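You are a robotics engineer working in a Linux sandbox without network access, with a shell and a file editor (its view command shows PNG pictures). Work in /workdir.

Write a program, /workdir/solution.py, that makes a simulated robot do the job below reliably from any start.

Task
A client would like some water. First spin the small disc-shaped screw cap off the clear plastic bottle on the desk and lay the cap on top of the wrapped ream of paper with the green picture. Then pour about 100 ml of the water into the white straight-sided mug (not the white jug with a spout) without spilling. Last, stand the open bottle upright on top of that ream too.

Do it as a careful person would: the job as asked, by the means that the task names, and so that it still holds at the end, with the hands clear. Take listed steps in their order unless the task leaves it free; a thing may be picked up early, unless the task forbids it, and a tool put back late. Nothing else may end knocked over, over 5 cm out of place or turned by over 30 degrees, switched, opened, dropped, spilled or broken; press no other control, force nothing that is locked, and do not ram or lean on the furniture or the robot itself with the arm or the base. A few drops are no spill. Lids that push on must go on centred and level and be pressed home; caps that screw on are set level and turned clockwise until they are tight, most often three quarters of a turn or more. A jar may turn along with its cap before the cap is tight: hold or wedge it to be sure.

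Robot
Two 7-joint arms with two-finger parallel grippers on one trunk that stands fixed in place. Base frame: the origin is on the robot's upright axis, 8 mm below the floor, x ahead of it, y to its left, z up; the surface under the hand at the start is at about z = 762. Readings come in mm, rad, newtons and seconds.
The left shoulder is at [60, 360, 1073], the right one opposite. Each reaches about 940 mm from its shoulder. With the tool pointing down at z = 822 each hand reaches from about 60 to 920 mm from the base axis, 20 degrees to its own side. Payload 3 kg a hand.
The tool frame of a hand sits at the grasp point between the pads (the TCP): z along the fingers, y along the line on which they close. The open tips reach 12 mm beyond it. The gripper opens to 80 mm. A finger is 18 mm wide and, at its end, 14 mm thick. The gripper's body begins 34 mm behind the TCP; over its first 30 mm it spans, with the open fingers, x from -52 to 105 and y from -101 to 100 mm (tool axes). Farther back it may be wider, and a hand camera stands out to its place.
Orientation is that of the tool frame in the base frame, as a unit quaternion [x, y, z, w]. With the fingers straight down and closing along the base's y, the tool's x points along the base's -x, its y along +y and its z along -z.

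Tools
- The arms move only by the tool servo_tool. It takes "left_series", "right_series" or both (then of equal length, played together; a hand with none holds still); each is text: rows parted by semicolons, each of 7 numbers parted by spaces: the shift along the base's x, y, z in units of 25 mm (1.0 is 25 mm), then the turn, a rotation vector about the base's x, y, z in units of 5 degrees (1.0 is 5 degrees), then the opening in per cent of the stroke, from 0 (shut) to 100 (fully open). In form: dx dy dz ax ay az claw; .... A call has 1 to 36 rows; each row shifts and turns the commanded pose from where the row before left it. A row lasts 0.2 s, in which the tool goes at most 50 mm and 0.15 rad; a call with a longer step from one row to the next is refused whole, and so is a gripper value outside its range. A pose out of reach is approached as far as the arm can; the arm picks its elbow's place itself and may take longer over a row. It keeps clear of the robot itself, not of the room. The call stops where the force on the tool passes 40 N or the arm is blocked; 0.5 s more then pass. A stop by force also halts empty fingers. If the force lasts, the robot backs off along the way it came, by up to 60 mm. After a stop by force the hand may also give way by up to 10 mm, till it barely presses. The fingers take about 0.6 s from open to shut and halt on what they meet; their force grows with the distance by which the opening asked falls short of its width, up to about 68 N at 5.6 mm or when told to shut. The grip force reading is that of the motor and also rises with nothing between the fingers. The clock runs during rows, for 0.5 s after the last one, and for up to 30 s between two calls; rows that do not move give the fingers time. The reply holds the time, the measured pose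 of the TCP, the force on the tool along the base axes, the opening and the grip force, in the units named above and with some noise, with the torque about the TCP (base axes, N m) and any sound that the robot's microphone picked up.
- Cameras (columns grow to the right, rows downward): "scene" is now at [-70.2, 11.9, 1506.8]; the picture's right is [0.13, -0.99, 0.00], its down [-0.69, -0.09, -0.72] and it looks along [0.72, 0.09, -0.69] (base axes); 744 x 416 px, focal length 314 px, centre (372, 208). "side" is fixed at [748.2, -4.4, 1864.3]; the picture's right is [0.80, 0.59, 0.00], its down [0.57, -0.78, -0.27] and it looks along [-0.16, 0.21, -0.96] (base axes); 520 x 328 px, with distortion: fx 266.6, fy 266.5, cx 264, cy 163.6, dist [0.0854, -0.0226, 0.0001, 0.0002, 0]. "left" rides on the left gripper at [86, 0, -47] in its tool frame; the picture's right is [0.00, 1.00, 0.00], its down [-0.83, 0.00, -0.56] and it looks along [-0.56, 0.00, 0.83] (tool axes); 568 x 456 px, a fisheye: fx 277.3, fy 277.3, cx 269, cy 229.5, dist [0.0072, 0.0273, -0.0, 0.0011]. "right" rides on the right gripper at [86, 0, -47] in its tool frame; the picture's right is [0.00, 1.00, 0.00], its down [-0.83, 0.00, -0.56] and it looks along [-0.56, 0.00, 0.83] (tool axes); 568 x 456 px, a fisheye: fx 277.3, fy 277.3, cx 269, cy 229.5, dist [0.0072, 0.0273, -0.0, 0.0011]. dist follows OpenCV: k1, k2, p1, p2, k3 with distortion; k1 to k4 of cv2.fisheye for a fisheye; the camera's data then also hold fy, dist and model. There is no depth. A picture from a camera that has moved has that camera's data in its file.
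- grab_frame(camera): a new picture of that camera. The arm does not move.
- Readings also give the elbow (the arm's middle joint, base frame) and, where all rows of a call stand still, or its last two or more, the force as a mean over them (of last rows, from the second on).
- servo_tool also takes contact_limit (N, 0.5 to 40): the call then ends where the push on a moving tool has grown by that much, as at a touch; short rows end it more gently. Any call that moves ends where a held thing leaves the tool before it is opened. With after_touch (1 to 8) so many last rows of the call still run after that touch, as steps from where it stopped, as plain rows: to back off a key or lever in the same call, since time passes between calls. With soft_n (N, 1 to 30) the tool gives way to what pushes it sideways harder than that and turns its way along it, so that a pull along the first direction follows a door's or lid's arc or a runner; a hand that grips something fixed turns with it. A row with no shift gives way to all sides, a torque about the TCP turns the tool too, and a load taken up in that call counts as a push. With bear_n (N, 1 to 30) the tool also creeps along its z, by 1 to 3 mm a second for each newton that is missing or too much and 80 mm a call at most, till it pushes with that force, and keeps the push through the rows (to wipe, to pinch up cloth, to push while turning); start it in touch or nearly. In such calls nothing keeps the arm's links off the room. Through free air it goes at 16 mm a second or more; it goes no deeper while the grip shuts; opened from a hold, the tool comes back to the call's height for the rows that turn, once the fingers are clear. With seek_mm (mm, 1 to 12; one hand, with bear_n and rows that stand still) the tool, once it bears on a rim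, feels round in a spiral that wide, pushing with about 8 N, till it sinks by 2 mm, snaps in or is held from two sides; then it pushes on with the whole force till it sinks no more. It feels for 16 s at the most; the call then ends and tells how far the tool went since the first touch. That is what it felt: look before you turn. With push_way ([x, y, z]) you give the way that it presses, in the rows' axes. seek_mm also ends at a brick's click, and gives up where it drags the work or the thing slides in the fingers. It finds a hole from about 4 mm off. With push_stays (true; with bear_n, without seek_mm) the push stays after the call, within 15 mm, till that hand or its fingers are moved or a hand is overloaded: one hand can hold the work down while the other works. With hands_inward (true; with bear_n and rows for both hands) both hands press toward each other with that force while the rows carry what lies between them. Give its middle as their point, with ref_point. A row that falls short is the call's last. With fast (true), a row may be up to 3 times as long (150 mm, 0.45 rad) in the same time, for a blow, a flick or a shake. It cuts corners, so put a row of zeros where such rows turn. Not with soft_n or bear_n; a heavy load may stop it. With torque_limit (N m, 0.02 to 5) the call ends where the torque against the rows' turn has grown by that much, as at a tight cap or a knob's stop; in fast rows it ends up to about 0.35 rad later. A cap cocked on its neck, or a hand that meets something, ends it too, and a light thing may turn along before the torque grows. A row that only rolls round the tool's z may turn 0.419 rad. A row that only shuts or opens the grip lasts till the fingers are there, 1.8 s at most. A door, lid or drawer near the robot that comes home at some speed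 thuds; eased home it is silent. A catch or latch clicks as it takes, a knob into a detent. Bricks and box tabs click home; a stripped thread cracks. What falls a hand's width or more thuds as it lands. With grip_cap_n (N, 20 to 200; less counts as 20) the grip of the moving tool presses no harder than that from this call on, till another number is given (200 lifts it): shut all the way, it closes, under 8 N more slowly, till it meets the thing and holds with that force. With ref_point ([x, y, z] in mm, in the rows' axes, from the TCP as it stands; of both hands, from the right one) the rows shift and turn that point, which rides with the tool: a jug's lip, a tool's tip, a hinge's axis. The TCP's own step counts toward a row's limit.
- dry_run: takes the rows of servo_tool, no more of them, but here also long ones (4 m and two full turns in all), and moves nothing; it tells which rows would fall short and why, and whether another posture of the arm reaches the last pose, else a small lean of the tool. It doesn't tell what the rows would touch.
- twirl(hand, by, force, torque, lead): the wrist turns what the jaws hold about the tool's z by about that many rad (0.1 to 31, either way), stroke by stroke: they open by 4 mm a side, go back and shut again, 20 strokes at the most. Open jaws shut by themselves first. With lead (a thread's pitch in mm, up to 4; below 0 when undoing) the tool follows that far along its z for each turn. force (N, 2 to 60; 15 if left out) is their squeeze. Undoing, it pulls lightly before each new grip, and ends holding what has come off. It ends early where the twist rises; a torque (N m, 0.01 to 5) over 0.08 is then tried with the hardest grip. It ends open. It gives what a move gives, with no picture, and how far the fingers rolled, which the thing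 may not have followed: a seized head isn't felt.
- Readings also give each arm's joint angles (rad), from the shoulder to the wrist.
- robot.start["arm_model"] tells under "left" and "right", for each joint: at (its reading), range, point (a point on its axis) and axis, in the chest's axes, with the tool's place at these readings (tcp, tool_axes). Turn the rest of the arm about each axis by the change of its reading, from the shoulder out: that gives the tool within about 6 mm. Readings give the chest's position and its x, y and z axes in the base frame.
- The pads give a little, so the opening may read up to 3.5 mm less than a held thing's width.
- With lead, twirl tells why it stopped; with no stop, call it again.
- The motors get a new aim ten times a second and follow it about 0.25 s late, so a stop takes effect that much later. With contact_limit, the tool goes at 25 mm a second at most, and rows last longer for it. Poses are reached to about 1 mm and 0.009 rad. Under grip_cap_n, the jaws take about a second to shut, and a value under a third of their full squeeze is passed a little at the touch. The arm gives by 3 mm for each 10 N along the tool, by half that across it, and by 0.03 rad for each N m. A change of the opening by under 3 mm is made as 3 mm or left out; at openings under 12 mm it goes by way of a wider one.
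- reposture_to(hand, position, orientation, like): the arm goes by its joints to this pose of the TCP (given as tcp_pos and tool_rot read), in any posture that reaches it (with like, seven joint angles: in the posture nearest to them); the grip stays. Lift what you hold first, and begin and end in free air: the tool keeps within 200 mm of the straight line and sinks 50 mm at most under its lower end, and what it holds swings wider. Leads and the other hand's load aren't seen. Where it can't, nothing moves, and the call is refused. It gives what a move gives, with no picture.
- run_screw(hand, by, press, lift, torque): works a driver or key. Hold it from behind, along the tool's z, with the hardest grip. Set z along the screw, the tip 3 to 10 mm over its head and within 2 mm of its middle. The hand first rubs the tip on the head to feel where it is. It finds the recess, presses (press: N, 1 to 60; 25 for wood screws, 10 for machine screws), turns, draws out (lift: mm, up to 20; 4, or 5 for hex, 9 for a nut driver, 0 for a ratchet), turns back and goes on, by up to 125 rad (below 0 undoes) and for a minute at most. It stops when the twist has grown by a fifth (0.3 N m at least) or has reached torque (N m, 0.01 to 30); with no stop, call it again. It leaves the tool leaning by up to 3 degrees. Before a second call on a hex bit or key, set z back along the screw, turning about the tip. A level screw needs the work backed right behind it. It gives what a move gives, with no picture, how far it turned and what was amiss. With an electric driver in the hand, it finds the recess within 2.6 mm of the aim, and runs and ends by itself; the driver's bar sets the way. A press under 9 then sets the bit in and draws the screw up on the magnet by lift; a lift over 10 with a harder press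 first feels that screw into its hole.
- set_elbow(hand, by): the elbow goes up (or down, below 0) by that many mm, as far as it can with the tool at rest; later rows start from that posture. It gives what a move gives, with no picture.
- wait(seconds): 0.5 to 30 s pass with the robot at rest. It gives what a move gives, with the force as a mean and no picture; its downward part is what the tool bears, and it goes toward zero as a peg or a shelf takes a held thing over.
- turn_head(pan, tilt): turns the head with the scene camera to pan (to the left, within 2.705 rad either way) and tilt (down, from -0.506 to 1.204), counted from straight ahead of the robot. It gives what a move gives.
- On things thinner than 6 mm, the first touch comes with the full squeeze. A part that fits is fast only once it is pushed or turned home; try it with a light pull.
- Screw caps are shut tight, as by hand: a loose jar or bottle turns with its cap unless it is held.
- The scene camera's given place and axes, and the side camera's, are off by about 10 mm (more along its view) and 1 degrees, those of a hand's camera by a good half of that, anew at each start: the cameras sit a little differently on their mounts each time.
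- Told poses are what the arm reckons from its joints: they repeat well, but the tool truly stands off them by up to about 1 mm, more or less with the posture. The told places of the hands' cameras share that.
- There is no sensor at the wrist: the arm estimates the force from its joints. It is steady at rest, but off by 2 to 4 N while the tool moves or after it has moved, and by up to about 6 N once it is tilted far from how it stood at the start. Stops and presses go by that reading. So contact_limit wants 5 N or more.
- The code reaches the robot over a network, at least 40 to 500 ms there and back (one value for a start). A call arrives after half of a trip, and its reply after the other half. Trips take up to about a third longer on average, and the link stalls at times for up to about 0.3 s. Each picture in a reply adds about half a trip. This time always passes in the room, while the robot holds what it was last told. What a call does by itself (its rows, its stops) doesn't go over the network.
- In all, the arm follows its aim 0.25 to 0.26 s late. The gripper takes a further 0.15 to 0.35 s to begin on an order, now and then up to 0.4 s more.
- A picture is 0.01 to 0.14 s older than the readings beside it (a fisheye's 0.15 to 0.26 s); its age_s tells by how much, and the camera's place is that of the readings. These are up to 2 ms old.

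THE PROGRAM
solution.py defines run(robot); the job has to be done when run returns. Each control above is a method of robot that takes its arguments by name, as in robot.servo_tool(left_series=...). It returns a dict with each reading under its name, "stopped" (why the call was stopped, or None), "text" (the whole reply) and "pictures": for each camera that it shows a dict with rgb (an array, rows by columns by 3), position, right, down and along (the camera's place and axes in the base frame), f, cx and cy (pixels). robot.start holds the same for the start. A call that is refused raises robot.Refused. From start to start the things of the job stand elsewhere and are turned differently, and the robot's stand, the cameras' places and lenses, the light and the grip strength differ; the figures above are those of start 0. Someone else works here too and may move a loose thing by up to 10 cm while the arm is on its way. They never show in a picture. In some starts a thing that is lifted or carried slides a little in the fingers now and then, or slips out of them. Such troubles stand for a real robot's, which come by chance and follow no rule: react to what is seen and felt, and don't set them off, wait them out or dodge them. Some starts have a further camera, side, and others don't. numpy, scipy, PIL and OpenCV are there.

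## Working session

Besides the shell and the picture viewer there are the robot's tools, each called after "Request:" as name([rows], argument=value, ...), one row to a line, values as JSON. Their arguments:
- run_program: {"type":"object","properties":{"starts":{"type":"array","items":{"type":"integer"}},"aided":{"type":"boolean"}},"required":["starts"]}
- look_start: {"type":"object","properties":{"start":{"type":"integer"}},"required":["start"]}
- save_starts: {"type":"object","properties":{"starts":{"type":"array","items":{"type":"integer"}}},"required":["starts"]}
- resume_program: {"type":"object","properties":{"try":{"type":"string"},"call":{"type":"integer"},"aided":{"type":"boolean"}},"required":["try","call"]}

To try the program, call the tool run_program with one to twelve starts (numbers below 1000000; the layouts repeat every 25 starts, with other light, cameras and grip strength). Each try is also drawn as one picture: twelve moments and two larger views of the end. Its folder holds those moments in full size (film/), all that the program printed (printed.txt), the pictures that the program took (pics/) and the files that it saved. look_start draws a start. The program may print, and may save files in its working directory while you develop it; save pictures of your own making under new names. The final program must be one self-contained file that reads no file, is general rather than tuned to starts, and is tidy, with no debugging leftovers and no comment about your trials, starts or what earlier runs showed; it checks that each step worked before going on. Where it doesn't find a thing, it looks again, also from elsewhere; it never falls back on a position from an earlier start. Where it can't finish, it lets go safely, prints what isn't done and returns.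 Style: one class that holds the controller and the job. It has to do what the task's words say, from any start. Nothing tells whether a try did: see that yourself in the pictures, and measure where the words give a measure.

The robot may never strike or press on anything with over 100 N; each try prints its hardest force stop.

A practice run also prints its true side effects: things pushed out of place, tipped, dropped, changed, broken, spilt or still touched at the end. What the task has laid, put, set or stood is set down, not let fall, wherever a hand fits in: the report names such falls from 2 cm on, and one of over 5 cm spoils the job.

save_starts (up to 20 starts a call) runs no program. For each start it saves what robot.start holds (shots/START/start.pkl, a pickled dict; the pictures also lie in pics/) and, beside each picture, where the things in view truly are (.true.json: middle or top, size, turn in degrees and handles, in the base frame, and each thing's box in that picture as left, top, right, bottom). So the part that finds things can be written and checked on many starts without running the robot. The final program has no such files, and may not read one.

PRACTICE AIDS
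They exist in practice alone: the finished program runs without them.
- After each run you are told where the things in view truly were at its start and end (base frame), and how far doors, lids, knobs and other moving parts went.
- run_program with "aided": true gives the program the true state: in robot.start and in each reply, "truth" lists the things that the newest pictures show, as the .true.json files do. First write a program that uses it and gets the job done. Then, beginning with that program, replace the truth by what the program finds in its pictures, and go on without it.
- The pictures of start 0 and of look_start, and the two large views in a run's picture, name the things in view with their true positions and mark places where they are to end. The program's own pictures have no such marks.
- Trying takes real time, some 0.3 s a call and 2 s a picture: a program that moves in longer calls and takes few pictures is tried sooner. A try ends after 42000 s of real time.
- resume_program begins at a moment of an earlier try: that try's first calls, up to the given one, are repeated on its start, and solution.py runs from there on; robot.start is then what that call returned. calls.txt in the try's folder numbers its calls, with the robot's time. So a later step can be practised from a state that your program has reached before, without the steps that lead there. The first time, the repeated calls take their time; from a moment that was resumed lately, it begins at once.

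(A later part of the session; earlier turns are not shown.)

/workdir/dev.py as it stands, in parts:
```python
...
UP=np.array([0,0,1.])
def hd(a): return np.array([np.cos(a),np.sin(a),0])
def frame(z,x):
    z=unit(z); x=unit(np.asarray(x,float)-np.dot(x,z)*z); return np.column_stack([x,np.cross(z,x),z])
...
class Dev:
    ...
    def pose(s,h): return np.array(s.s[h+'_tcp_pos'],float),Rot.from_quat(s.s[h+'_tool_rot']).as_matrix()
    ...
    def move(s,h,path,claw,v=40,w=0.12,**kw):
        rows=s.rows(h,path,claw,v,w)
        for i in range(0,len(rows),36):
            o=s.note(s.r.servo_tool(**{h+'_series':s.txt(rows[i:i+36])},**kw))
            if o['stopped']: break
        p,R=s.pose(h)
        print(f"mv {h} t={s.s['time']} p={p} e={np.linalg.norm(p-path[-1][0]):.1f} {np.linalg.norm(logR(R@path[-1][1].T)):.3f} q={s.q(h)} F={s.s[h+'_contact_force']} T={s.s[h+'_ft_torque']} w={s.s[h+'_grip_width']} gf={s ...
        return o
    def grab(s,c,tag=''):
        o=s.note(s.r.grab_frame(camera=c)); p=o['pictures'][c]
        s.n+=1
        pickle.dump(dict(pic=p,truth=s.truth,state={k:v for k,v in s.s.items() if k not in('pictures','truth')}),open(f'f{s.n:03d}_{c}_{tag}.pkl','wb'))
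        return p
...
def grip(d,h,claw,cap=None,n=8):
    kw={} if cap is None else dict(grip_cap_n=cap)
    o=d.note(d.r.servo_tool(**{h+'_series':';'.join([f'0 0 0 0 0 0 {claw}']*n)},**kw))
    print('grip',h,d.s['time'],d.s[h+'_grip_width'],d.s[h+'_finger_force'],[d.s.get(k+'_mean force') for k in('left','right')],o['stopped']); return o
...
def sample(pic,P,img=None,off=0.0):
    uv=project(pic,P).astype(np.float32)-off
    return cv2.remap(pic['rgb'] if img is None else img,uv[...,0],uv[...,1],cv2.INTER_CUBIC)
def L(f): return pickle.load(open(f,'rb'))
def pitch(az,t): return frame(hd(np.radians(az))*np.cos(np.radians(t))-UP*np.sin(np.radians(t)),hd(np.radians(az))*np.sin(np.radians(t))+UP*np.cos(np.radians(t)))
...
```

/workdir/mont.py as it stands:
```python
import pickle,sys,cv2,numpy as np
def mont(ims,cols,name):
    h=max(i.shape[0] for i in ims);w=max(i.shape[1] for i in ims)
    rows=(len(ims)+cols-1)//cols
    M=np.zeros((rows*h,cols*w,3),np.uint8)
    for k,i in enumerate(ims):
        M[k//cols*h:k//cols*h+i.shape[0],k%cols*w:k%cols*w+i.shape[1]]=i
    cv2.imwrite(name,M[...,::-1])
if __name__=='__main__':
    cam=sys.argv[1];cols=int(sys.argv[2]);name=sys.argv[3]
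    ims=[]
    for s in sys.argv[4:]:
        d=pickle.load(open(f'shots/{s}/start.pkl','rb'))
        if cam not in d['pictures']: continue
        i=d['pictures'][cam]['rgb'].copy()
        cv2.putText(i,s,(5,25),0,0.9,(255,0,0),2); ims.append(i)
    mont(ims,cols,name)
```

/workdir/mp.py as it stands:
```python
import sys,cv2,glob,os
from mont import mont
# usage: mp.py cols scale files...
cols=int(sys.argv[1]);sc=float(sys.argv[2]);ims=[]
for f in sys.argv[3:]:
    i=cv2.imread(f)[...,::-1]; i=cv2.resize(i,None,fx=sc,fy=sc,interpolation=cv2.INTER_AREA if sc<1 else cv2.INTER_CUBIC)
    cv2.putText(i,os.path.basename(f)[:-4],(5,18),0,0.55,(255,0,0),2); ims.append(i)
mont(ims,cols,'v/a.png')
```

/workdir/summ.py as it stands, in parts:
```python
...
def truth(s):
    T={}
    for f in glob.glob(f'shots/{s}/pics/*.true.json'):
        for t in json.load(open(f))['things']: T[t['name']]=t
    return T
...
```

Request:
run_program(starts=[0,1,2,3,4,5,9,10,11,12,13,14], aided=true)

```text
start 0: the program ran to its end; ended at 122 s after 28 calls; force stops 0; side effects: water bottle is still touched; water bottle/cap is still touched; picture: runs/007_start0/film.png
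truly, at the start (base frame, mm): water bottle middle [542.0, 417.0, 867.0], turned -157.0 degrees; paper ream middle [757.0, 35.0, 794.0], turned -161.0 degrees; mug middle [723.0, 394.0, 815.0], turned -36.0 degrees; lid middle [542.0, 417.0, 963.0], turned -157.0 degrees; computer monitor power key middle [490.0, 731.0, 918.0], slid to -0.0 (shut 0.0, open 2.0)
truly, at the end (base frame, mm): water bottle middle [541.0, 0.0, 997.0], turned -157.0 degrees; paper ream middle [757.0, 35.0, 794.0], turned -161.0 degrees; mug middle [723.0, 394.0, 815.0], turned -36.0 degrees; lid middle [540.0, 299.0, 1143.0], turned -98.0 degrees; paper napkin middle [651.0, -278.0, 770.0], its own corners [[556.0, -208.0, 762.0], [550.0, -335.0, 765.0], [749.0, -342.0, 768.0], [754.0, -227.0, 770.0]], 97% lying open; paper slip middle [843.0, -173.0, 768.0], its own corners [[815.0, -138.0, 768.0], [822.0, -213.0, 768.0], [871.0, -208.0, 768.0], [865.0, -134.0, 768.0]], 100% lying open
truly, parts that move: computer monitor power key slides from 0 (shut) to 2 (open) mm: -0 at the start, -0 to -0 on the way, -0 at the end

start 1: the program ran to its end; ended at 118 s after 28 calls; force stops 0; side effects: water bottle is still touched; water bottle/cap is still touched; picture: runs/007_start1/film.png
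truly, at the start (base frame, mm): water bottle middle [646.0, 216.0, 851.0], turned -133.0 degrees; paper ream middle [789.0, -112.0, 778.0], turned -95.0 degrees; mug middle [594.0, 39.0, 799.0], turned -93.0 degrees; lid middle [646.0, 216.0, 947.0], turned -133.0 degrees; computer monitor power key middle [531.0, 545.0, 902.0], slid to -0.0 (shut 0.0, open 2.0); computer monitor middle [800.0, 634.0, 1033.0], turned 22.0 degrees; home buying leaflet middle [646.0, 581.0, 752.0], its own corners [[608.0, 704.0, 752.0], [543.0, 504.0, 752.0], [684.0, 459.0, 752.0], [749.0, 659.0, 752.0]], 100% lying open
truly, at the end (base frame, mm): water bottle middle [540.0, -1.0, 983.0], turned -132.0 degrees; paper ream middle [789.0, -112.0, 778.0], turned -95.0 degrees; mug middle [594.0, 39.0, 799.0], turned -93.0 degrees; lid middle [540.0, 299.0, 1128.0], turned -73.0 degrees
truly, parts that move: computer monitor power key slides from 0 (shut) to 2 (open) mm: -0 at the start, -0 to -0 on the way, -0 at the end; fee adding machine one key slides from 0 (shut) to 2 (open) mm: -0 at the start, -0 to -0 on the way, -0 at the end; fee adding machine two key slides from 0 (shut) to 2 (open) mm: -0 at the start, -0 to -0 on the way, -0 at the end; fee adding machine three key slides from 0 (shut) to 2 (open) mm: -0 at the start, -0 to -0 on the way, -0 at the end; fee adding machine reset key slides from 0 (shut) to 2 (open) mm: -0 at the start, -0 to -0 on the way, -0 at the end; fee adding machine four key slides from 0 (shut) to 2 (open) mm: -0 at the start, -0 to -0 on the way, -0 at the end; fee adding machine five key slides from 0 (shut) to 2 (open) mm: -0 at the start, -0 to -0 on the way, -0 at the end

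start 2: the program ran to its end; ended at 118 s after 28 calls; force stops 0; side effects: water bottle is still touched; water bottle/cap is still touched; picture: runs/007_start2/film.png
truly, at the start (base frame, mm): water bottle middle [708.0, 329.0, 855.0], turned -129.0 degrees; paper ream middle [868.0, 9.0, 782.0], turned -91.0 degrees; mug middle [665.0, 149.0, 803.0], turned -89.0 degrees; lid middle [708.0, 329.0, 951.0], turned -129.0 degrees; computer monitor power key middle [575.0, 651.0, 906.0], slid to -0.0 (shut 0.0, open 2.0)
truly, at the end (base frame, mm): water bottle middle [541.0, -2.0, 985.0], turned -130.0 degrees; paper ream middle [868.0, 9.0, 782.0], turned -91.0 degrees; mug middle [665.0, 149.0, 803.0], turned -89.0 degrees; lid middle [540.0, 298.0, 1131.0], turned -71.0 degrees; computer monitor power key middle [575.0, 651.0, 906.0], slid to -0.0 (shut 0.0, open 2.0); paper napkin middle [654.0, -368.0, 758.0], its own corners [[565.0, -290.0, 750.0], [548.0, -416.0, 753.0], [746.0, -440.0, 756.0], [761.0, -326.0, 758.0]], 97% lying open
truly, parts that move: computer monitor power key slides from 0 (shut) to 2 (open) mm: -0 at the start, -0 to -0 on the way, -0 at the end; fee adding machine one key slides from 0 (shut) to 2 (open) mm: -0 at the start, -0 to -0 on the way, -0 at the end; fee adding machine two key slides from 0 (shut) to 2 (open) mm: -0 at the start, -0 to -0 on the way, -0 at the end; fee adding machine three key slides from 0 (shut) to 2 (open) mm: -0 at the start, -0 to -0 on the way, -0 at the end; fee adding machine reset key slides from 0 (shut) to 2 (open) mm: -0 at the start, -0 to -0 on the way, -0 at the end; fee adding machine four key slides from 0 (shut) to 2 (open) mm: -0 at the start,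 -0 to -0 on the way, -0 at the end

start 3: the program ran to its end; ended at 121 s after 28 calls; force stops 0; side effects: water bottle is still touched; water bottle/cap is still touched; picture: runs/007_start3/film.png
truly, at the start (base frame, mm): water bottle middle [771.0, 196.0, 855.0], turned -58.0 degrees; paper ream middle [733.0, -105.0, 782.0], turned 179.0 degrees; mug middle [646.0, 229.0, 804.0], turned -68.0 degrees; lid middle [771.0, 196.0, 952.0], turned -58.0 degrees; computer monitor power key middle [459.0, 611.0, 906.0], slid to -0.0 (shut 0.0, open 2.0)
truly, at the end (base frame, mm): water bottle middle [540.0, 0.0, 985.0], turned -58.0 degrees; paper ream middle [733.0, -105.0, 782.0], turned 179.0 degrees; mug middle [646.0, 229.0, 804.0], turned -68.0 degrees; lid middle [540.0, 300.0, 1130.0], turned 2.0 degrees; paper slip middle [749.0, -316.0, 756.0], its own corners [[723.0, -279.0, 756.0], [725.0, -354.0, 756.0], [775.0, -353.0, 756.0], [773.0, -278.0, 756.0]], 100% lying open; milk jug middle [941.0, -60.0, 806.0], turned 91.0 degrees
truly, parts that move: computer monitor power key slides from 0 (shut) to 2 (open) mm: -0 at the start, -0 to -0 on the way, -0 at the end; fee adding machine reset key slides from 0 (shut) to 2 (open) mm: -0 at the start, -0 to -0 on the way, -0 at the end; notary seal press lever turns from 0 (shut) to 52 (open) degrees: -0 at the start, -0 to -0 on the way, -0 at the end; fee adding machine minus key slides from 0 (shut) to 2 (open) mm: -0 at the start, -0 to -0 on the way, -0 at the end; fee adding machine one key slides from 0 (shut) to 2 (open) mm: -0 at the start, -0 to -0 on the way, -0 at the end; fee adding machine two key slides from 0 (shut) to 2 (open) mm: -0 at the start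, -0 to -0 on the way, -0 at the end; fee adding machine four key slides from 0 (shut) to 2 (open) mm: -0 at the start, -0 to -0 on the way, -0 at the end; fee adding machine three key slides from 0 (shut) to 2 (open) mm: -0 at the start, -0 to -0 on the way, -0 at the end

start 4: the program ran to its end; ended at 127 s after 28 calls; force stops 0; side effects: water bottle broken; water bottle is still touched; water bottle/cap is still touched; picture: runs/007_start4/film.png
truly, at the start (base frame, mm): water bottle middle [671.0, 381.0, 855.0], turned -126.0 degrees; paper ream middle [849.0, 71.0, 782.0], turned -88.0 degrees; mug middle [638.0, 199.0, 803.0], turned -86.0 degrees; lid middle [671.0, 381.0, 951.0], turned -126.0 degrees; computer monitor power key middle [520.0, 696.0, 906.0], slid to -0.0 (shut 0.0, open 2.0)
truly, at the end (base frame, mm): water bottle middle [540.0, -3.0, 986.0], turned -130.0 degrees; paper ream middle [849.0, 71.0, 782.0], turned -88.0 degrees; mug middle [638.0, 199.0, 803.0], turned -86.0 degrees; lid middle [538.0, 299.0, 1131.0], turned -70.0 degrees; paper napkin middle [657.0, -317.0, 758.0], its own corners [[563.0, -245.0, 750.0], [554.0, -371.0, 752.0], [753.0, -384.0, 756.0], [761.0, -269.0, 758.0]], 97% lying open; paper slip middle [851.0, -217.0, 756.0], its own corners [[824.0, -181.0, 756.0], [829.0, -256.0, 756.0], [879.0, -253.0, 756.0], [874.0, -178.0, 756.0]], 100% lying open
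truly, parts that move: computer monitor power key slides from 0 (shut) to 2 (open) mm: -0 at the start, -0 to -0 on the way, -0 at the end; fee adding machine one key slides from 0 (shut) to 2 (open) mm: -0 at the start, -0 to -0 on the way, -0 at the end; fee adding machine two key slides from 0 (shut) to 2 (open) mm: -0 at the start, -0 to -0 on the way, -0 at the end; fee adding machine three key slides from 0 (shut) to 2 (open) mm: -0 at the start, -0 to -0 on the way, -0 at the end; fee adding machine reset key slides from 0 (shut) to 2 (open) mm: -0 at the start, -0 to -0 on the way, -0 at the end; fee adding machine four key slides from 0 (shut) to 2 (open) mm: -0 at the start, -0 to -0 on the way, -0 at the end; fee adding machine five key slides from 0 (shut) to 2 (open) mm: -0 at the start, -0 to -0 on the way, -0 at the end

start 5: the program ran to its end; ended at 118 s after 28 calls; force stops 0; side effects: water bottle broken; water bottle is still touched; water bottle/cap is still touched; picture: runs/007_start5/film.png
truly, at the start (base frame, mm): water bottle middle [489.0, 487.0, 850.0], turned -114.0 degrees; paper ream middle [785.0, 60.0, 777.0], turned -70.0 degrees; mug middle [733.0, 376.0, 798.0], turned 40.0 degrees; lid middle [489.0, 487.0, 946.0], turned -114.0 degrees; computer monitor power key middle [429.0, 686.0, 901.0], slid to -0.0 (shut 0.0, open 2.0); computer monitor middle [680.0, 818.0, 1032.0], turned 31.0 degrees
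truly, at the end (base frame, mm): water bottle middle [539.0, -5.0, 981.0], turned -113.0 degrees; paper ream middle [785.0, 60.0, 777.0], turned -70.0 degrees; mug middle [733.0, 376.0, 798.0], turned 40.0 degrees; lid middle [540.0, 296.0, 1125.0], turned -175.0 degrees; paper napkin middle [621.0, -317.0, 753.0], its own corners [[524.0, -250.0, 745.0], [522.0, -377.0, 748.0], [721.0, -379.0, 751.0], [723.0, -264.0, 753.0]], 97% lying open; paper slip middle [810.0, -207.0, 751.0], its own corners [[781.0, -173.0, 751.0], [790.0, -247.0, 751.0], [839.0, -241.0, 751.0], [830.0, -167.0, 751.0]], 100% lying open
truly, parts that move: computer monitor power key slides from 0 (shut) to 2 (open) mm: -0 at the start, -0 to -0 on the way, -0 at the end

start 9: the program ran to its end; ended at 118 s after 28 calls; force stops 0; side effects: water bottle is still touched; water bottle/cap is still touched; picture: runs/007_start9/film.png
truly, at the start (base frame, mm): water bottle middle [668.0, 415.0, 862.0], turned -123.0 degrees; paper ream middle [862.0, 115.0, 789.0], turned -85.0 degrees; mug middle [645.0, 232.0, 810.0], turned -83.0 degrees; lid middle [668.0, 415.0, 958.0], turned -123.0 degrees; computer monitor power key middle [501.0, 722.0, 913.0], slid to -0.0 (shut 0.0, open 2.0)
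truly, at the end (base frame, mm): water bottle middle [541.0, 1.0, 995.0], turned -124.0 degrees; paper ream middle [862.0, 115.0, 789.0], turned -85.0 degrees; mug middle [645.0, 232.0, 810.0], turned -83.0 degrees; lid middle [540.0, 300.0, 1139.0], turned -96.0 degrees; paper napkin middle [690.0, -283.0, 765.0], its own corners [[592.0, -215.0, 757.0], [590.0, -342.0, 759.0], [789.0, -345.0, 763.0], [791.0, -230.0, 765.0]], 97% lying open; paper slip middle [879.0, -173.0, 763.0], its own corners [[850.0, -139.0, 763.0], [858.0, -213.0, 763.0], [908.0, -208.0, 763.0], [899.0, -133.0, 763.0]], 100% lying open
truly, parts that move: computer monitor power key slides from 0 (shut) to 2 (open) mm: -0 at the start, -0 to -0 on the way, -0 at the end; fee adding machine one key slides from 0 (shut) to 2 (open) mm: -0 at the start, -0 to -0 on the way, -0 at the end; fee adding machine two key slides from 0 (shut) to 2 (open) mm: -0 at the start, -0 to -0 on the way, -0 at the end; fee adding machine three key slides from 0 (shut) to 2 (open) mm: -0 at the start, -0 to -0 on the way, -0 at the end; fee adding machine reset key slides from 0 (shut) to 2 (open) mm: -0 at the start, -0 to -0 on the way, -0 at the end; fee adding machine four key slides from 0 (shut) to 2 (open) mm: -0 at the start, -0 to -0 on the way, -0 at the end

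start 10: the program ran to its end; ended at 123 s after 28 calls; force stops 0; side effects: water bottle is still touched; water bottle/cap is still touched; picture: runs/007_start10/film.png
truly, at the start (base frame, mm): water bottle middle [630.0, 402.0, 853.0], turned -125.0 degrees; paper ream middle [815.0, 95.0, 780.0], turned -87.0 degrees; mug middle [601.0, 219.0, 801.0], turned -85.0 degrees; lid middle [630.0, 402.0, 949.0], turned -125.0 degrees; computer monitor power key middle [472.0, 713.0, 904.0], slid to -0.0 (shut 0.0, open 2.0)
truly, at the end (base frame, mm): water bottle middle [540.0, -3.0, 986.0], turned -126.0 degrees; paper ream middle [815.0, 95.0, 780.0], turned -87.0 degrees; mug middle [601.0, 219.0, 801.0], turned -85.0 degrees; lid middle [540.0, 299.0, 1129.0], turned -97.0 degrees; paper napkin middle [631.0, -297.0, 756.0], its own corners [[536.0, -226.0, 748.0], [530.0, -353.0, 751.0], [729.0, -361.0, 754.0], [735.0, -247.0, 756.0]], 97% lying open; paper slip middle [824.0, -193.0, 754.0], its own corners [[795.0, -157.0, 754.0], [802.0, -232.0, 754.0], [852.0, -228.0, 754.0], [845.0, -153.0, 754.0]], 100% lying open
truly, parts that move: computer monitor power key slides from 0 (shut) to 2 (open) mm: -0 at the start, -0 to -0 on the way, -0 at the end; fee adding machine one key slides from 0 (shut) to 2 (open) mm: -0 at the start, -0 to -0 on the way, -0 at the end; fee adding machine two key slides from 0 (shut) to 2 (open) mm: -0 at the start, -0 to -0 on the way, -0 at the end; fee adding machine three key slides from 0 (shut) to 2 (open) mm: -0 at the start, -0 to -0 on the way, -0 at the end; fee adding machine reset key slides from 0 (shut) to 2 (open) mm: -0 at the start, -0 to -0 on the way, -0 at the end

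start 11: the program ran to its end; ended at 123 s after 28 calls; force stops 0; side effects: water bottle broken; water bottle is still touched; water bottle/cap is still touched; picture: runs/007_start11/film.png
truly, at the start (base frame, mm): water bottle middle [515.0, 277.0, 851.0], turned -92.0 degrees; paper ream middle [774.0, -67.0, 778.0], turned -93.0 degrees; mug middle [748.0, 174.0, 799.0], turned 25.0 degrees; lid middle [515.0, 277.0, 947.0], turned -92.0 degrees; computer monitor power key middle [494.0, 581.0, 902.0], slid to -0.0 (shut 0.0, open 2.0)
truly, at the end (base frame, mm): water bottle middle [541.0, -1.0, 983.0], turned -92.0 degrees; paper ream middle [774.0, -67.0, 778.0], turned -93.0 degrees; mug middle [748.0, 174.0, 799.0], turned 25.0 degrees; lid middle [540.0, 299.0, 1128.0], turned -43.0 degrees
truly, parts that move: computer monitor power key slides from 0 (shut) to 2 (open) mm: -0 at the start, -0 to -0 on the way, -0 at the end

start 12: the program ran to its end; ended at 119 s after 28 calls; force stops 0; side effects: water bottle is still touched; water bottle/cap is still touched; picture: runs/007_start12/film.png
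truly, at the start (base frame, mm): water bottle middle [633.0, 296.0, 863.0], turned -135.0 degrees; paper ream middle [759.0, -39.0, 790.0], turned -97.0 degrees; mug middle [572.0, 122.0, 811.0], turned -95.0 degrees; lid middle [633.0, 296.0, 959.0], turned -135.0 degrees; computer monitor power key middle [533.0, 630.0, 914.0], slid to -0.0 (shut 0.0, open 2.0)
truly, at the end (base frame, mm): water bottle middle [540.0, -2.0, 994.0], turned -135.0 degrees; paper ream middle [759.0, -39.0, 790.0], turned -97.0 degrees; mug middle [572.0, 122.0, 811.0], turned -95.0 degrees; lid middle [541.0, 298.0, 1139.0], turned -75.0 degrees; computer monitor power key middle [533.0, 630.0, 914.0], slid to -0.0 (shut 0.0, open 2.0); paper slip middle [716.0, -323.0, 764.0], its own corners [[694.0, -284.0, 764.0], [687.0, -358.0, 764.0], [737.0, -363.0, 764.0], [744.0, -288.0, 764.0]], 100% lying open; paper napkin middle [508.0, -391.0, 766.0], its own corners [[427.0, -305.0, 758.0], [398.0, -429.0, 761.0], [592.0, -472.0, 764.0], [619.0, -361.0, 766.0]], 97% lying open; milk jug middle [935.0, -90.0, 814.0], turned 85.0 degrees
truly, parts that move: computer monitor power key slides from 0 (shut) to 2 (open) mm: -0 at the start, -0 to -0 on the way, -0 at the end; fee adding machine one key slides from 0 (shut) to 2 (open) mm: -0 at the start, -0 to -0 on the way, -0 at the end; fee adding machine two key slides from 0 (shut) to 2 (open) mm: -0 at the start, -0 to -0 on the way, -0 at the end; fee adding machine three key slides from 0 (shut) to 2 (open) mm: -0 at the start, -0 to -0 on the way, -0 at the end

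start 13: the program ran to its end; ended at 118 s after 28 calls; force stops 0; side effects: water bottle is still touched; water bottle/cap is still touched; picture: runs/007_start13/film.png
truly, at the start (base frame, mm): water bottle middle [648.0, 223.0, 864.0], turned -134.0 degrees; paper ream middle [786.0, -107.0, 791.0], turned -96.0 degrees; mug middle [593.0, 47.0, 813.0], turned -94.0 degrees; lid middle [648.0, 223.0, 961.0], turned -134.0 degrees; computer monitor power key middle [538.0, 555.0, 915.0], slid to -0.0 (shut 0.0, open 2.0); computer monitor middle [809.0, 639.0, 1046.0], turned 21.0 degrees
truly, at the end (base frame, mm): water bottle middle [540.0, 0.0, 994.0], turned -133.0 degrees; paper ream middle [786.0, -107.0, 791.0], turned -96.0 degrees; mug middle [593.0, 47.0, 813.0], turned -94.0 degrees; lid middle [540.0, 299.0, 1138.0], turned -98.0 degrees; computer monitor power key middle [538.0, 555.0, 915.0], slid to -0.0 (shut 0.0, open 2.0)
truly, parts that move: computer monitor power key slides from 0 (shut) to 2 (open) mm: -0 at the start, -0 to -0 on the way, -0 at the end; fee adding machine one key slides from 0 (shut) to 2 (open) mm: -0 at the start, -0 to -0 on the way, -0 at the end; fee adding machine two key slides from 0 (shut) to 2 (open) mm: -0 at the start, -0 to -0 on the way, -0 at the end; fee adding machine three key slides from 0 (shut) to 2 (open) mm: -0 at the start, -0 to -0 on the way, -0 at the end; fee adding machine reset key slides from 0 (shut) to 2 (open) mm: -0 at the start, -0 to -0 on the way, -0 at the end

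start 14: the program ran to its end; ended at 119 s after 28 calls; force stops 0; side effects: water bottle is still touched; water bottle/cap is still touched; picture: runs/007_start14/film.png
truly, at the start (base frame, mm): water bottle middle [664.0, 358.0, 860.0], turned -123.0 degrees; paper ream middle [858.0, 58.0, 787.0], turned -85.0 degrees; mug middle [641.0, 175.0, 808.0], turned -83.0 degrees; lid middle [664.0, 358.0, 956.0], turned -123.0 degrees; computer monitor power key middle [498.0, 665.0, 911.0], slid to -0.0 (shut 0.0, open 2.0)
truly, at the end (base frame, mm): water bottle middle [539.0, 0.0, 985.0], turned -126.0 degrees; paper ream middle [858.0, 58.0, 787.0], turned -85.0 degrees; mug middle [641.0, 175.0, 808.0], turned -83.0 degrees; lid middle [539.0, 300.0, 1134.0], turned -93.0 degrees; paper napkin middle [686.0, -339.0, 763.0], its own corners [[588.0, -272.0, 755.0], [586.0, -399.0, 758.0], [785.0, -402.0, 761.0], [787.0, -287.0, 763.0]], 97% lying open; paper slip middle [875.0, -230.0, 761.0], its own corners [[846.0, -196.0, 761.0], [854.0, -270.0, 761.0], [904.0, -265.0, 761.0], [895.0, -190.0, 761.0]], 100% lying open
truly, parts that move: computer monitor power key slides from 0 (shut) to 2 (open) mm: -0 at the start, -0 to -0 on the way, -0 at the end; fee adding machine one key slides from 0 (shut) to 2 (open) mm: -0 at the start, -0 to -0 on the way, -0 at the end; fee adding machine two key slides from 0 (shut) to 2 (open) mm: -0 at the start, -0 to -0 on the way, -0 at the end; fee adding machine three key slides from 0 (shut) to 2 (open) mm: -0 at the start, -0 to -0 on the way, -0 at the end; fee adding machine reset key slides from 0 (shut) to 2 (open) mm: -0 at the start, -0 to -0 on the way, -0 at the end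; fee adding machine four key slides from 0 (shut) to 2 (open) mm: -0 at the start, -0 to -0 on the way, -0 at the end
```

```bash
cd /workdir; for s in 0 1 2 3 4 5 9 10 11 12 13 14; do echo == $s; python3 - <<E
import re
prev=None;out=[]
for l in open('runs/007_start$s/log.txt'):
    m=re.match(r'(.*) ([\d.]+) \[(.*)\] (\d+) (\S+) L (\S+) (\S+) R (\S+) (\S+) (.*)',l)
    tag=m[1]
    if tag in('start','above'):continue
    c=[int(float(x)) for x in m[3].split(',')]
    ex=f" L{m[6]}/{m[7]}" if tag=='grip' else f" R{m[8]}/{m[9]}" if tag[:4] in('side','twir','0') else ''
    if (c,m[4])!=prev or ex: out.append(f"{tag}:{c[0]},{c[1]},{c[2]} t{m[4]}{ex}")
    prev=(c,m[4])
print(' | '.join(out))
E
done; python3 - <<'E'
from dev import *; import glob; from mont import mont
ims=[]
for s in (0,1,2,3,4,5,9,10,11,12,13,14):
    d=L(f'runs/007_start{s}/f003_right_.pkl');pic=d['pic']; c=np.array(d['truth']['water bottle']['centre'])-[0,0,99]
    Z,X=np.mgrid[150:-30:-0.5,-45:45:0.5]
    i=sample(pic,c+np.stack([X,0*X,Z],-1))
    for z in range(0,150,10): cv2.line(i,(0,(150-z)*2),(10,(150-z)*2),(0,255,0)); cv2.putText(i,str(z),(10,(150-z)*2),0,.3,(0,255,0))
    ims.append(i)
mont(ims,6,'v/a.png')
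E
```

```text
== 0
grip:542,417,867 t0 L30.6/40.2 | lift:542,417,997 t0 | st:541,0,997 t1 | side 60 30:540,0,997 t0 R57.2/26.0 | twirl -7.33:540,0,997 t0 R57.2/25.7 | 45:540,26,983 t45 | 0:541,-1,998 t0 R57.2/26.1
== 1
grip:646,216,851 t0 L30.6/36.4 | lift:646,216,982 t0 | st:539,-1,982 t1 | w:539,-1,982 t0 | side 100 30:539,-1,982 t0 R56.1/28.6 | twirl -7.33:540,-1,982 t0 R56.1/28.4 | 45:540,-1,980 t45 | 0:540,-1,983 t0 R56.1/28.8
== 2
grip:708,329,855 t0 L30.4/37.0 | lift:707,329,985 t0 | st:542,-2,984 t1 | w:542,-2,985 t1 | side 60 45:540,-2,985 t1 R56.4/34.3 | twirl -7.33:539,-1,985 t1 R56.4/34.2 | away:539,-2,985 t1 | w:539,-1,985 t1 | w:539,-1,985 t0 | 45:541,25,973 t46 | w:541,25,973 t45 | 0:541,-2,985 t1 R56.4/34.0
== 3
grip:771,196,855 t0 L30.6/38.7 | lift:772,196,986 t0 | st:541,1,984 t0 | w:541,1,984 t1 | side 100 45:540,0,985 t0 R57.0/36.2 | twirl -7.33:540,1,985 t0 R57.0/35.8 | 45:540,-1,983 t45 | 0:540,0,985 t0 R57.0/35.8
== 4
grip:671,381,855 t0 L30.6/37.9 | lift:670,380,984 t0 | st:540,-1,984 t0 | w:540,-1,985 t0 | side 60 68:539,-1,985 t0 R55.0/63.4 | twirl -7.33:539,-1,986 t0 R48.2/54.2 | 45:539,25,973 t45 | w:539,24,973 t45 | 0:540,-3,986 t1 R48.0/52.5
== 5
grip:489,487,850 t0 L30.6/40.0 | lift:488,487,980 t0 | st:542,-3,979 t1 | w:542,-2,979 t1 | side 100 68:539,-2,980 t1 R55.2/67.6 | twirl -7.33:540,-2,980 t0 R47.7/55.3 | 45:540,-2,980 t45 | 0:539,-5,981 t1 R47.7/56.0
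== 9
grip:668,415,862 t0 L30.7/39.8 | lift:669,415,993 t0 | st:541,1,993 t0 | side 100 45:541,1,994 t0 R57.0/36.1 | twirl -7.33:540,1,994 t0 R57.0/36.4 | up:541,1,994 t0 | away:540,1,994 t0 | 45:540,0,991 t45 | 0:541,1,995 t0 R57.0/36.6
== 10
grip:630,402,853 t0 L30.4/38.7 | lift:629,402,983 t0 | st:540,-1,983 t0 | w:539,-1,983 t0 | side 60 68:540,-1,983 t0 R55.2/65.6 | twirl -7.33:540,-1,984 t0 R47.7/55.6 | up:540,-1,983 t0 | away:540,-1,984 t0 | w:540,-1,983 t0 | 45:540,28,972 t45 | 0:540,-3,986 t1 R47.7/56.2
== 11
grip:515,277,851 t0 L30.7/39.8 | lift:515,278,982 t0 | st:540,-1,982 t0 | w:541,-1,982 t0 | side 100 68:539,-1,983 t1 R55.1/67.7 | twirl -7.33:539,0,983 t0 R47.3/56.0 | up:539,0,982 t0 | w:539,0,983 t0 | 45:540,-1,980 t45 | 0:541,-1,983 t1 R47.3/56.0
== 12
grip:633,296,863 t0 L30.7/34.6 | lift:632,296,993 t0 | st:538,0,993 t0 | w:538,-1,993 t0 | side 60 30:539,-1,994 t0 R55.9/26.6 | twirl -7.33:539,-1,994 t0 R55.9/26.0 | 45:539,27,981 t45 | w:539,26,981 t45 | 0:540,-2,994 t0 R55.9/26.4
== 13
grip:648,223,864 t0 L30.6/39.9 | lift:649,223,995 t0 | st:540,-1,993 t0 | w:540,0,993 t0 | side 100 30:541,0,994 t0 R57.0/25.4 | twirl -7.33:540,0,993 t0 R57.0/24.6 | 45:540,-2,992 t45 | 0:540,0,994 t0 R57.0/24.8
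== 14
grip:664,358,860 t0 L30.5/39.9 | lift:665,359,990 t0 | st:540,0,990 t0 | side 60 45:540,0,991 t0 R56.6/36.6 | twirl -7.33:540,0,991 t0 R56.6/36.6 | 45:540,28,977 t45 | 0:539,0,985 t0 R56.6/35.5
```

View /workdir/v/a.png

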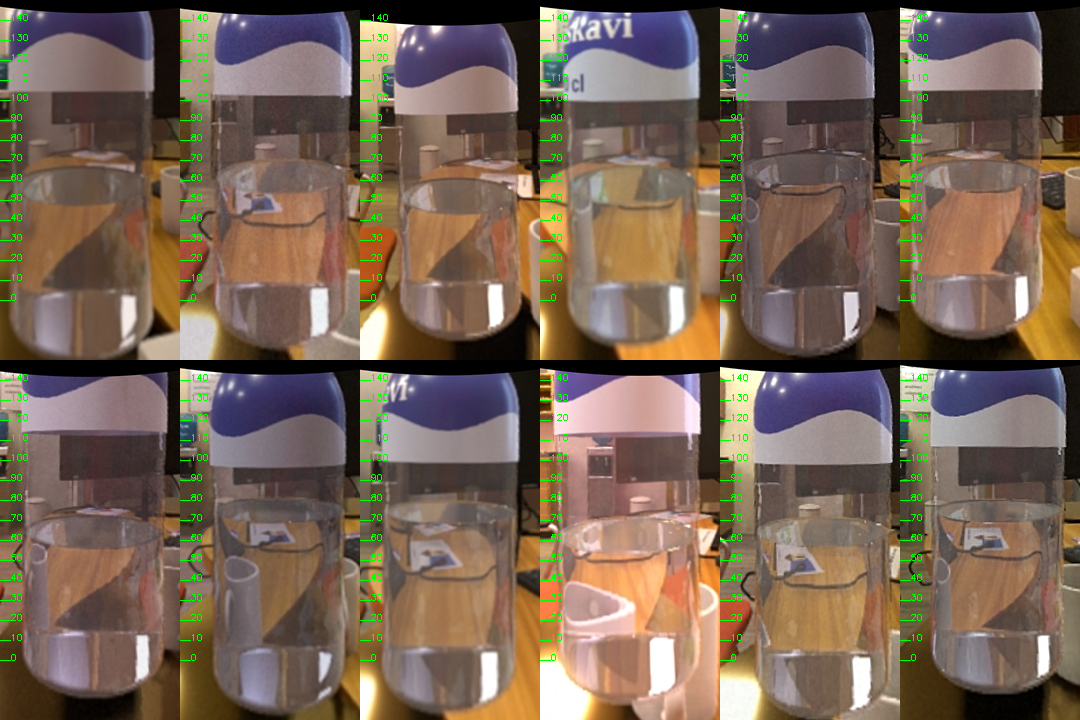

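```bash
cd /workdir; ls runs/006_start0/film; cat > solution.py <<'E'
import sys; sys.path.insert(0,'/workdir')
from dev import *
def run(robot):
    d=Dev(robot); z0=768
    def rep(tag):
        t=d.truth['water bottle']; print('   ',tag,t['centre'],t['tilt'])
    st=np.array([540,1,z0+130.]); RR=frame([0,1,0],UP)
    p,R=d.pose('left')
    d.move('left',[(p+[0,0,40],R)],0,v=10)
    d.move('right',[(st+[0,-204,60],RR)],0,v=20)
    D=pitch(-90,90)
    d.move('left',[(p+[150,60,40],D),([700,80,820+12+15],D)],0)
    d.move('left',[([700,80,820+12-8],D)],0,v=2,contact_limit=6)
    grip(d,'left',100,n=3)
    RL=pitch(-90,0)
    d.move('left',[([700,80,920],D),([660,170,1050],D),(st+[0,120,118],RL)],100)
    d.move('right',[(st+[0,-4,60],RR)],0,v=20); d.grab('left'); rep('back')
    d.move('left',[(st+[0,3,118],RL)],100,v=15)
    grip(d,'left',0,38)
    grip(d,'right',100,n=3)
    d.move('right',[(st+[0,-150,60],RR)],100,v=15); d.grab('right'); d.grab('left'); rep('handed')
    m=np.array([723,394,863.])
    def P(t,h,az=-60):
        R=pitch(az,t); return m+UP*h-12*hd(np.radians(az))-R@[80,0,3+13],R
    d.move('left',[(st+[0,150,150],pitch(-70,60)),P(70,80)],0,v=20,w=.06); d.grab('left'); rep(70)
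    d.move('right',[([560,50,1080],pitch(70,20)),([640,170,1030],pitch(60,25))],100); d.grab('right'); d.grab('scene')
    for t in (78,81,83,85,86,87,88,89,90):
        d.move('left',[P(t,25)],0,v=10,w=.02)
        print(t,[robot.wait(seconds=1.5)['left_mean force'][2] for k in range(4)],[l for l in d.s['text'].split('\n') if not l.startswith(('left','right','chest','head','time'))])
        d.grab('left',t);d.grab('right',t); rep(t)
    d.grab('scene');d.grab('side')
    d.move('left',[P(70,40),P(70,80)],0,v=10,w=.04); d.grab('left');d.grab('right')
E
```

```text
00_0s.png
01_14s.png
02_65s.png
03_76s.png
04_89s.png
05_106s.png
06_119s.png
07_134s.png
08_159s.png
09_179s.png
10_210s.png
11_221s.png
```

Request:
resume_program(try="runs/005_start0", call=23, aided=true)

```text
start 0: the program ran to its end; ended at 205 s after 88 calls; force stops 0; side effects: water bottle tipped; water bottle is still touched; something was spilt; picture: runs/008_start0/film.png
truly, at the start (base frame, mm): water bottle middle [542.0, 417.0, 867.0], turned -157.0 degrees; paper ream middle [757.0, 35.0, 794.0], turned -161.0 degrees; mug middle [723.0, 394.0, 815.0], turned -36.0 degrees; lid middle [542.0, 417.0, 963.0], turned -157.0 degrees; computer monitor power key middle [490.0, 731.0, 918.0], slid to -0.0 (shut 0.0, open 2.0)
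truly, at the end (base frame, mm): water bottle middle [668.0, 489.0, 922.0], turned -141.0 degrees; paper ream middle [757.0, 35.0, 794.0], turned -161.0 degrees; mug middle [723.0, 394.0, 815.0], turned -36.0 degrees; lid middle [700.0, 80.0, 826.0], turned -67.0 degrees; computer monitor power key middle [490.0, 731.0, 918.0], slid to -0.0 (shut 0.0, open 2.0); keyboard middle [893.0, 656.0, 781.0], turned 30.0 degrees; parking card middle [782.0, 746.0, 768.0], turned 15.0 degrees; home buying leaflet middle [599.0, 783.0, 768.0], its own corners [[545.0, 899.0, 768.0], [508.0, 693.0, 768.0], [653.0, 666.0, 768.0], [690.0, 873.0, 768.0]], 100% lying open; fee adding machine three key middle [1043.0, 463.0, 791.0], slid to -0.0 (shut 0.0, open 2.0); fee adding machine two key middle [1042.0, 442.0, 791.0], slid to -0.0 (shut 0.0, open 2.0); fee adding machine one key middle [1041.0, 421.0, 791.0], slid to -0.0 (shut 0.0, open 2.0); fee adding machine reset key middle [1049.0, 498.0, 791.0], slid to -0.0 (shut 0.0, open 2.0); fee adding machine middle [1047.0, 460.0, 778.0], turned 87.0 degrees; fee adding machine six key middle [1063.0, 462.0, 791.0], slid to -0.0 (shut 0.0, open 2.0); fee adding machine five key middle [1061.0, 441.0, 791.0], slid to -0.0 (shut 0.0, open 2.0); fee adding machine four key middle [1060.0, 421.0, 791.0], slid to -0.0 (shut 0.0, open 2.0)
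truly, parts that move: computer monitor power key slides from 0 (shut) to 2 (open) mm: -0 at the start, -0 to -0 on the way, -0 at the end; fee adding machine reset key slides from 0 (shut) to 2 (open) mm: -0 at the start, -0 to -0 on the way, -0 at the end; fee adding machine minus key slides from 0 (shut) to 2 (open) mm: -0 at the start, -0 to -0 on the way, -0 at the end; fee adding machine three key slides from 0 (shut) to 2 (open) mm: -0 at the start, -0 to -0 on the way, -0 at the end; fee adding machine two key slides from 0 (shut) to 2 (open) mm: -0 at the start, -0 to -0 on the way, -0 at the end; fee adding machine one key slides from 0 (shut) to 2 (open) mm: -0 at the start, -0 to -0 on the way, -0 at the end; fee adding machine six key slides from 0 (shut) to 2 (open) mm: -0 at the start, -0 to -0 on the way, -0 at the end; fee adding machine five key slides from 0 (shut) to 2 (open) mm: -0 at the start, -0 to -0 on the way, -0 at the end
, 488.0, 922.0] 70
mv right t=108.7 p=[ 640.4  170.3 1029.4] e=0.8 0.005 q=[ 0.815  0.555 -0.052  1.59   2.032  0.291  1.002] F=[-1.9, -2.2, 1.2] T=[0.0, -0.13, 0.12] w=79.9 gf=0.1 stop=None
mv left t=111.4 p=[677.  474.1 887.7] e=1.4 0.004 q=[-0.059  0.457 -0.164  1.96   0.422  0.705  1.573] F=[0.0, -0.9, -1.0] T=[0.11, 0.01, 0.05] w=55.9 gf=36.0 stop=None
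78 [-1.38, -1.37, -1.38, -1.4] []
    78 [668.0, 490.0, 881.0] 78
mv left t=121.8 p=[675.1 475.8 891.3] e=1.4 0.002 q=[-0.026  0.452 -0.194  1.955  0.358  0.723  1.628] F=[0.1, 0.0, -2.0] T=[-0.04, -0.04, 0.02] w=55.9 gf=35.9 stop=None
81 [-2.32, -2.33, -2.35, -2.34] []
    81 [666.0, 492.0, 886.0] 81
mv left t=131.9 p=[676.4 474.1 893.2] e=1.2 0.007 q=[-0.003  0.456 -0.211  1.944  0.319  0.737  1.665] F=[-0.9, 0.9, -3.1] T=[-0.23, -0.15, 0.06] w=55.9 gf=35.6 stop=None
83 [-3.17, -3.19, -3.19, -3.21] []
    83 [667.0, 491.0, 889.0] 82
mv left t=142.2 p=[677.1 475.8 898.1] e=1.8 0.006 q=[ 0.024  0.452 -0.237  1.936  0.265  0.749  1.714] F=[-0.6, -0.6, -2.8] T=[-0.02, -0.17, -0.01] w=55.9 gf=35.2 stop=None
85 [-2.88, -2.88, -2.88, -2.86] []
    85 [668.0, 491.0, 894.0] 85
mv left t=152.1 p=[677.1 473.2 898.4] e=1.4 0.006 q=[ 0.035  0.456 -0.243  1.929  0.25   0.766  1.731] F=[-0.9, 0.0, -3.0] T=[-0.09, -0.12, -0.03] w=55.9 gf=35.9 stop=None
86 [-3.05, -3.05, -3.05, -3.05] []
    86 [667.0, 490.0, 894.0] 86
mv left t=162.0 p=[676.  474.8 899.7] e=0.8 0.005 q=[ 0.044  0.452 -0.251  1.932  0.232  0.763  1.744] F=[-1.0, -0.2, -2.5] T=[-0.1, -0.2, -0.1] w=55.9 gf=35.9 stop=None
87 [-2.44, -2.44, -2.45, -2.45] []
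    87 [667.0, 491.0, 896.0] 86
mv left t=172.2 p=[676.3 474.5 901. ] e=0.6 0.004 q=[ 0.058  0.454 -0.262  1.927  0.209  0.771  1.766] F=[-0.6, -1.2, -3.5] T=[0.03, -0.2, -0.12] w=55.9 gf=35.7 stop=None
88 [-3.58, -3.58, -3.58, -3.6] []
    88 [667.0, 491.0, 898.0] 87
mv left t=182.2 p=[677.  473.3 903.1] e=0.8 0.008 q=[ 0.068  0.457 -0.271  1.913  0.188  0.798  1.784] F=[-0.5, 0.2, -3.4] T=[-0.11, -0.1, -0.09] w=55.9 gf=36.5 stop=None
89 [-3.48, -3.46, -3.43, -3.4] []
    89 [667.0, 490.0, 900.0] 89
mv left t=192.1 p=[676.9 474.  903.7] e=0.5 0.003 q=[ 0.077  0.457 -0.278  1.913  0.173  0.792  1.798] F=[-1.1, -0.3, -3.3] T=[-0.02, -0.18, -0.1] w=55.9 gf=35.4 stop=None
90 [-3.3, -3.26, -3.22, -3.22] []
    90 [667.0, 491.0, 901.0] 89
mv left t=204.9 p=[676.8 474.  930.7] e=0.3 0.005 q=[-0.133  0.374 -0.117  1.97   0.55   0.773  1.463] F=[-1.4, -1.3, -2.6] T=[0.04, -0.19, 0.09] w=55.9 gf=35.4 stop=None
```

```bash
cd /workdir; python3 mp.py 4 0.75 $(ls runs/008_start0/pics/*{right,left}.png | grep -v 000_ | sort | tail -24 | sed -n '1,6p;15,24p'); cp runs/006_start0/film/03_76s.png v/b.png
```

```text
(no output)
```

View /workdir/v/a.png

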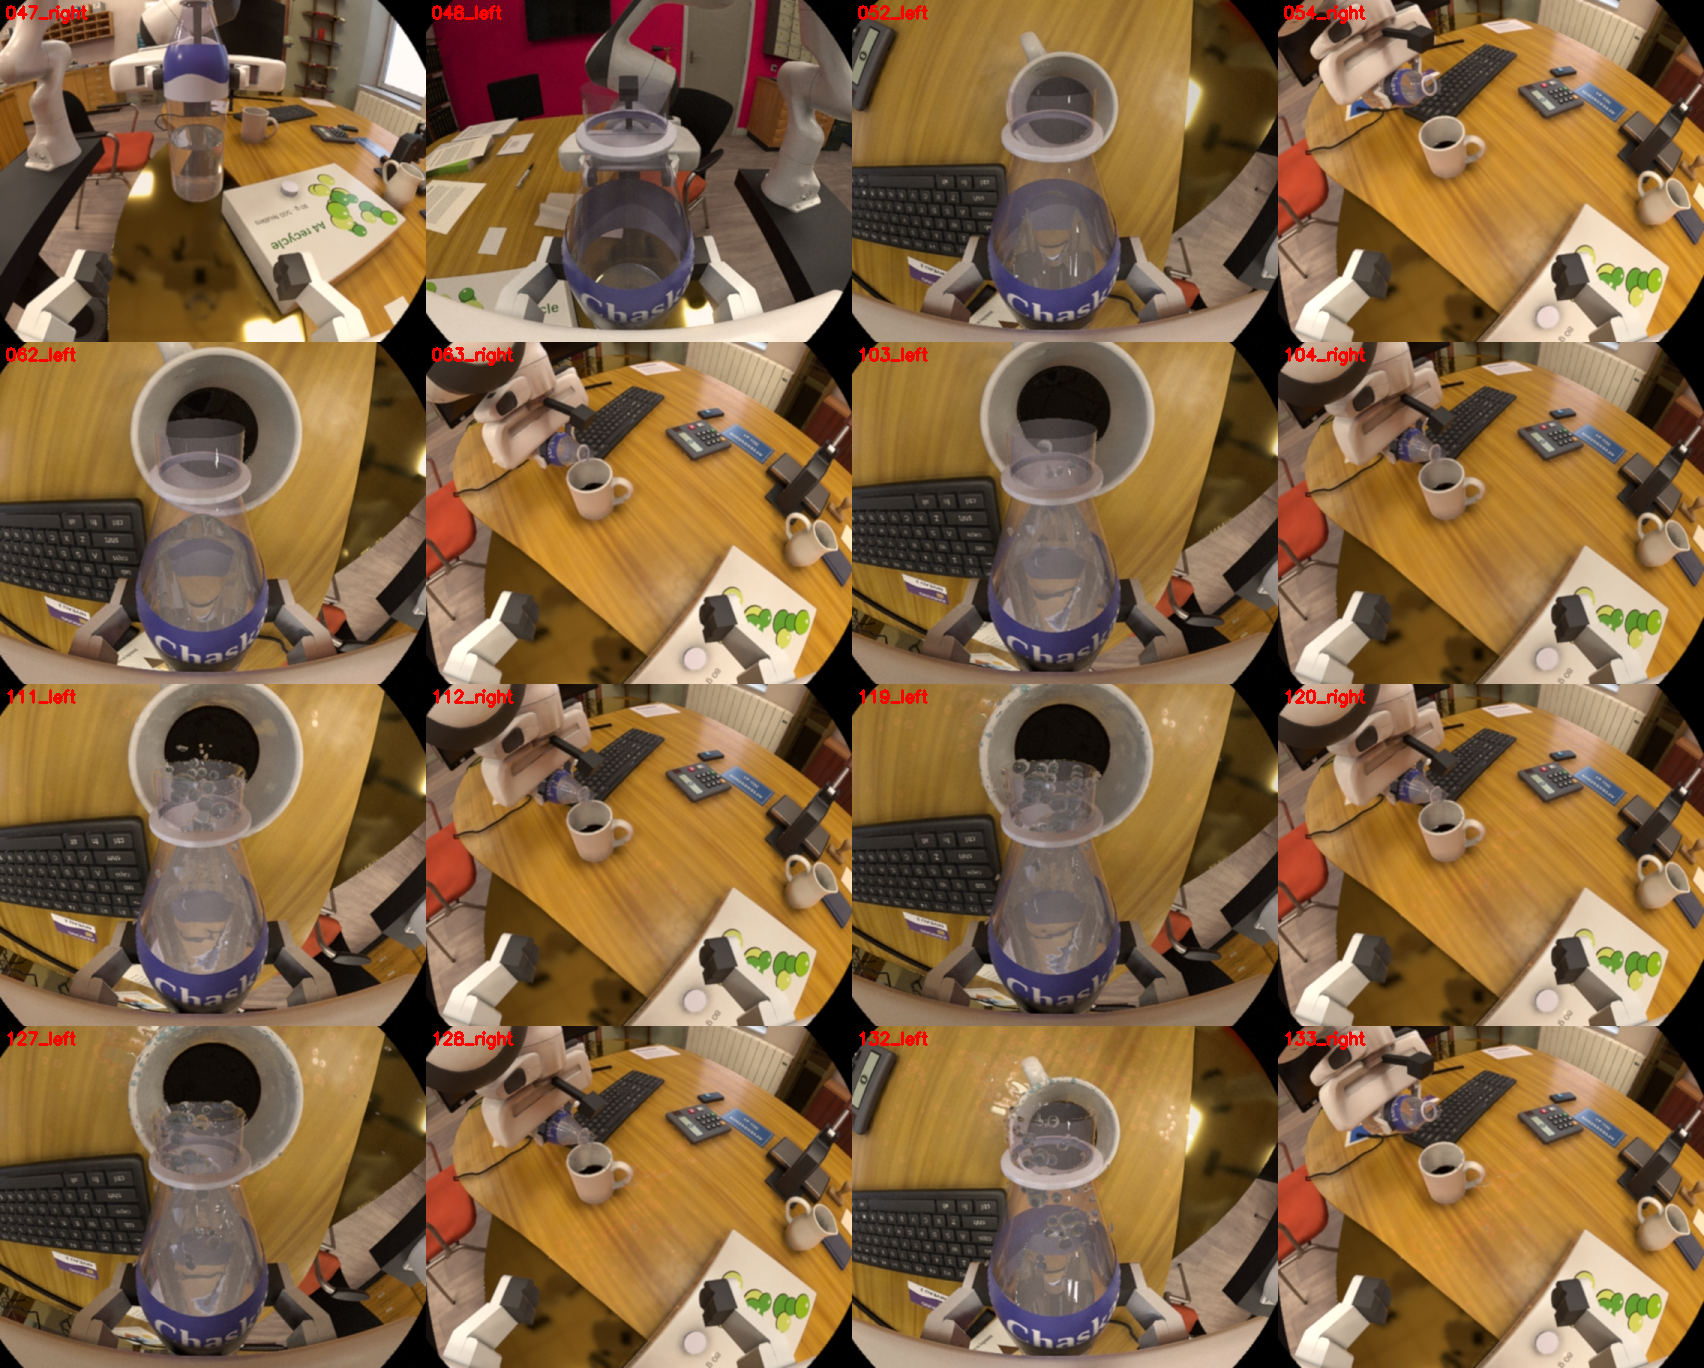

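View /workdir/v/b.png

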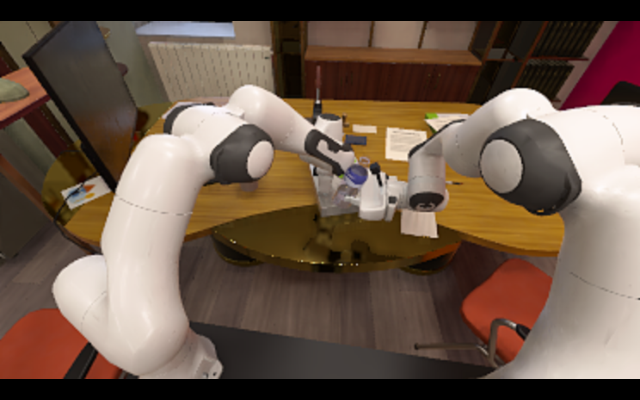

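```bash
cd /workdir; python3 - <<'E'
import cv2
from mont import mont
P='runs/008_start0/pics/'
ims=[cv2.resize(cv2.imread(P+f+'.png')[y:y+300,x:x+380,::-1],None,fx=2,fy=2,interpolation=cv2.INTER_CUBIC) for f,x,y in(('111_left',80,0),('119_left',80,0),('132_left',80,0),('133_right',40,60))]
mont(ims,2,'v/a.png')
E
```

```text
(no output)
```

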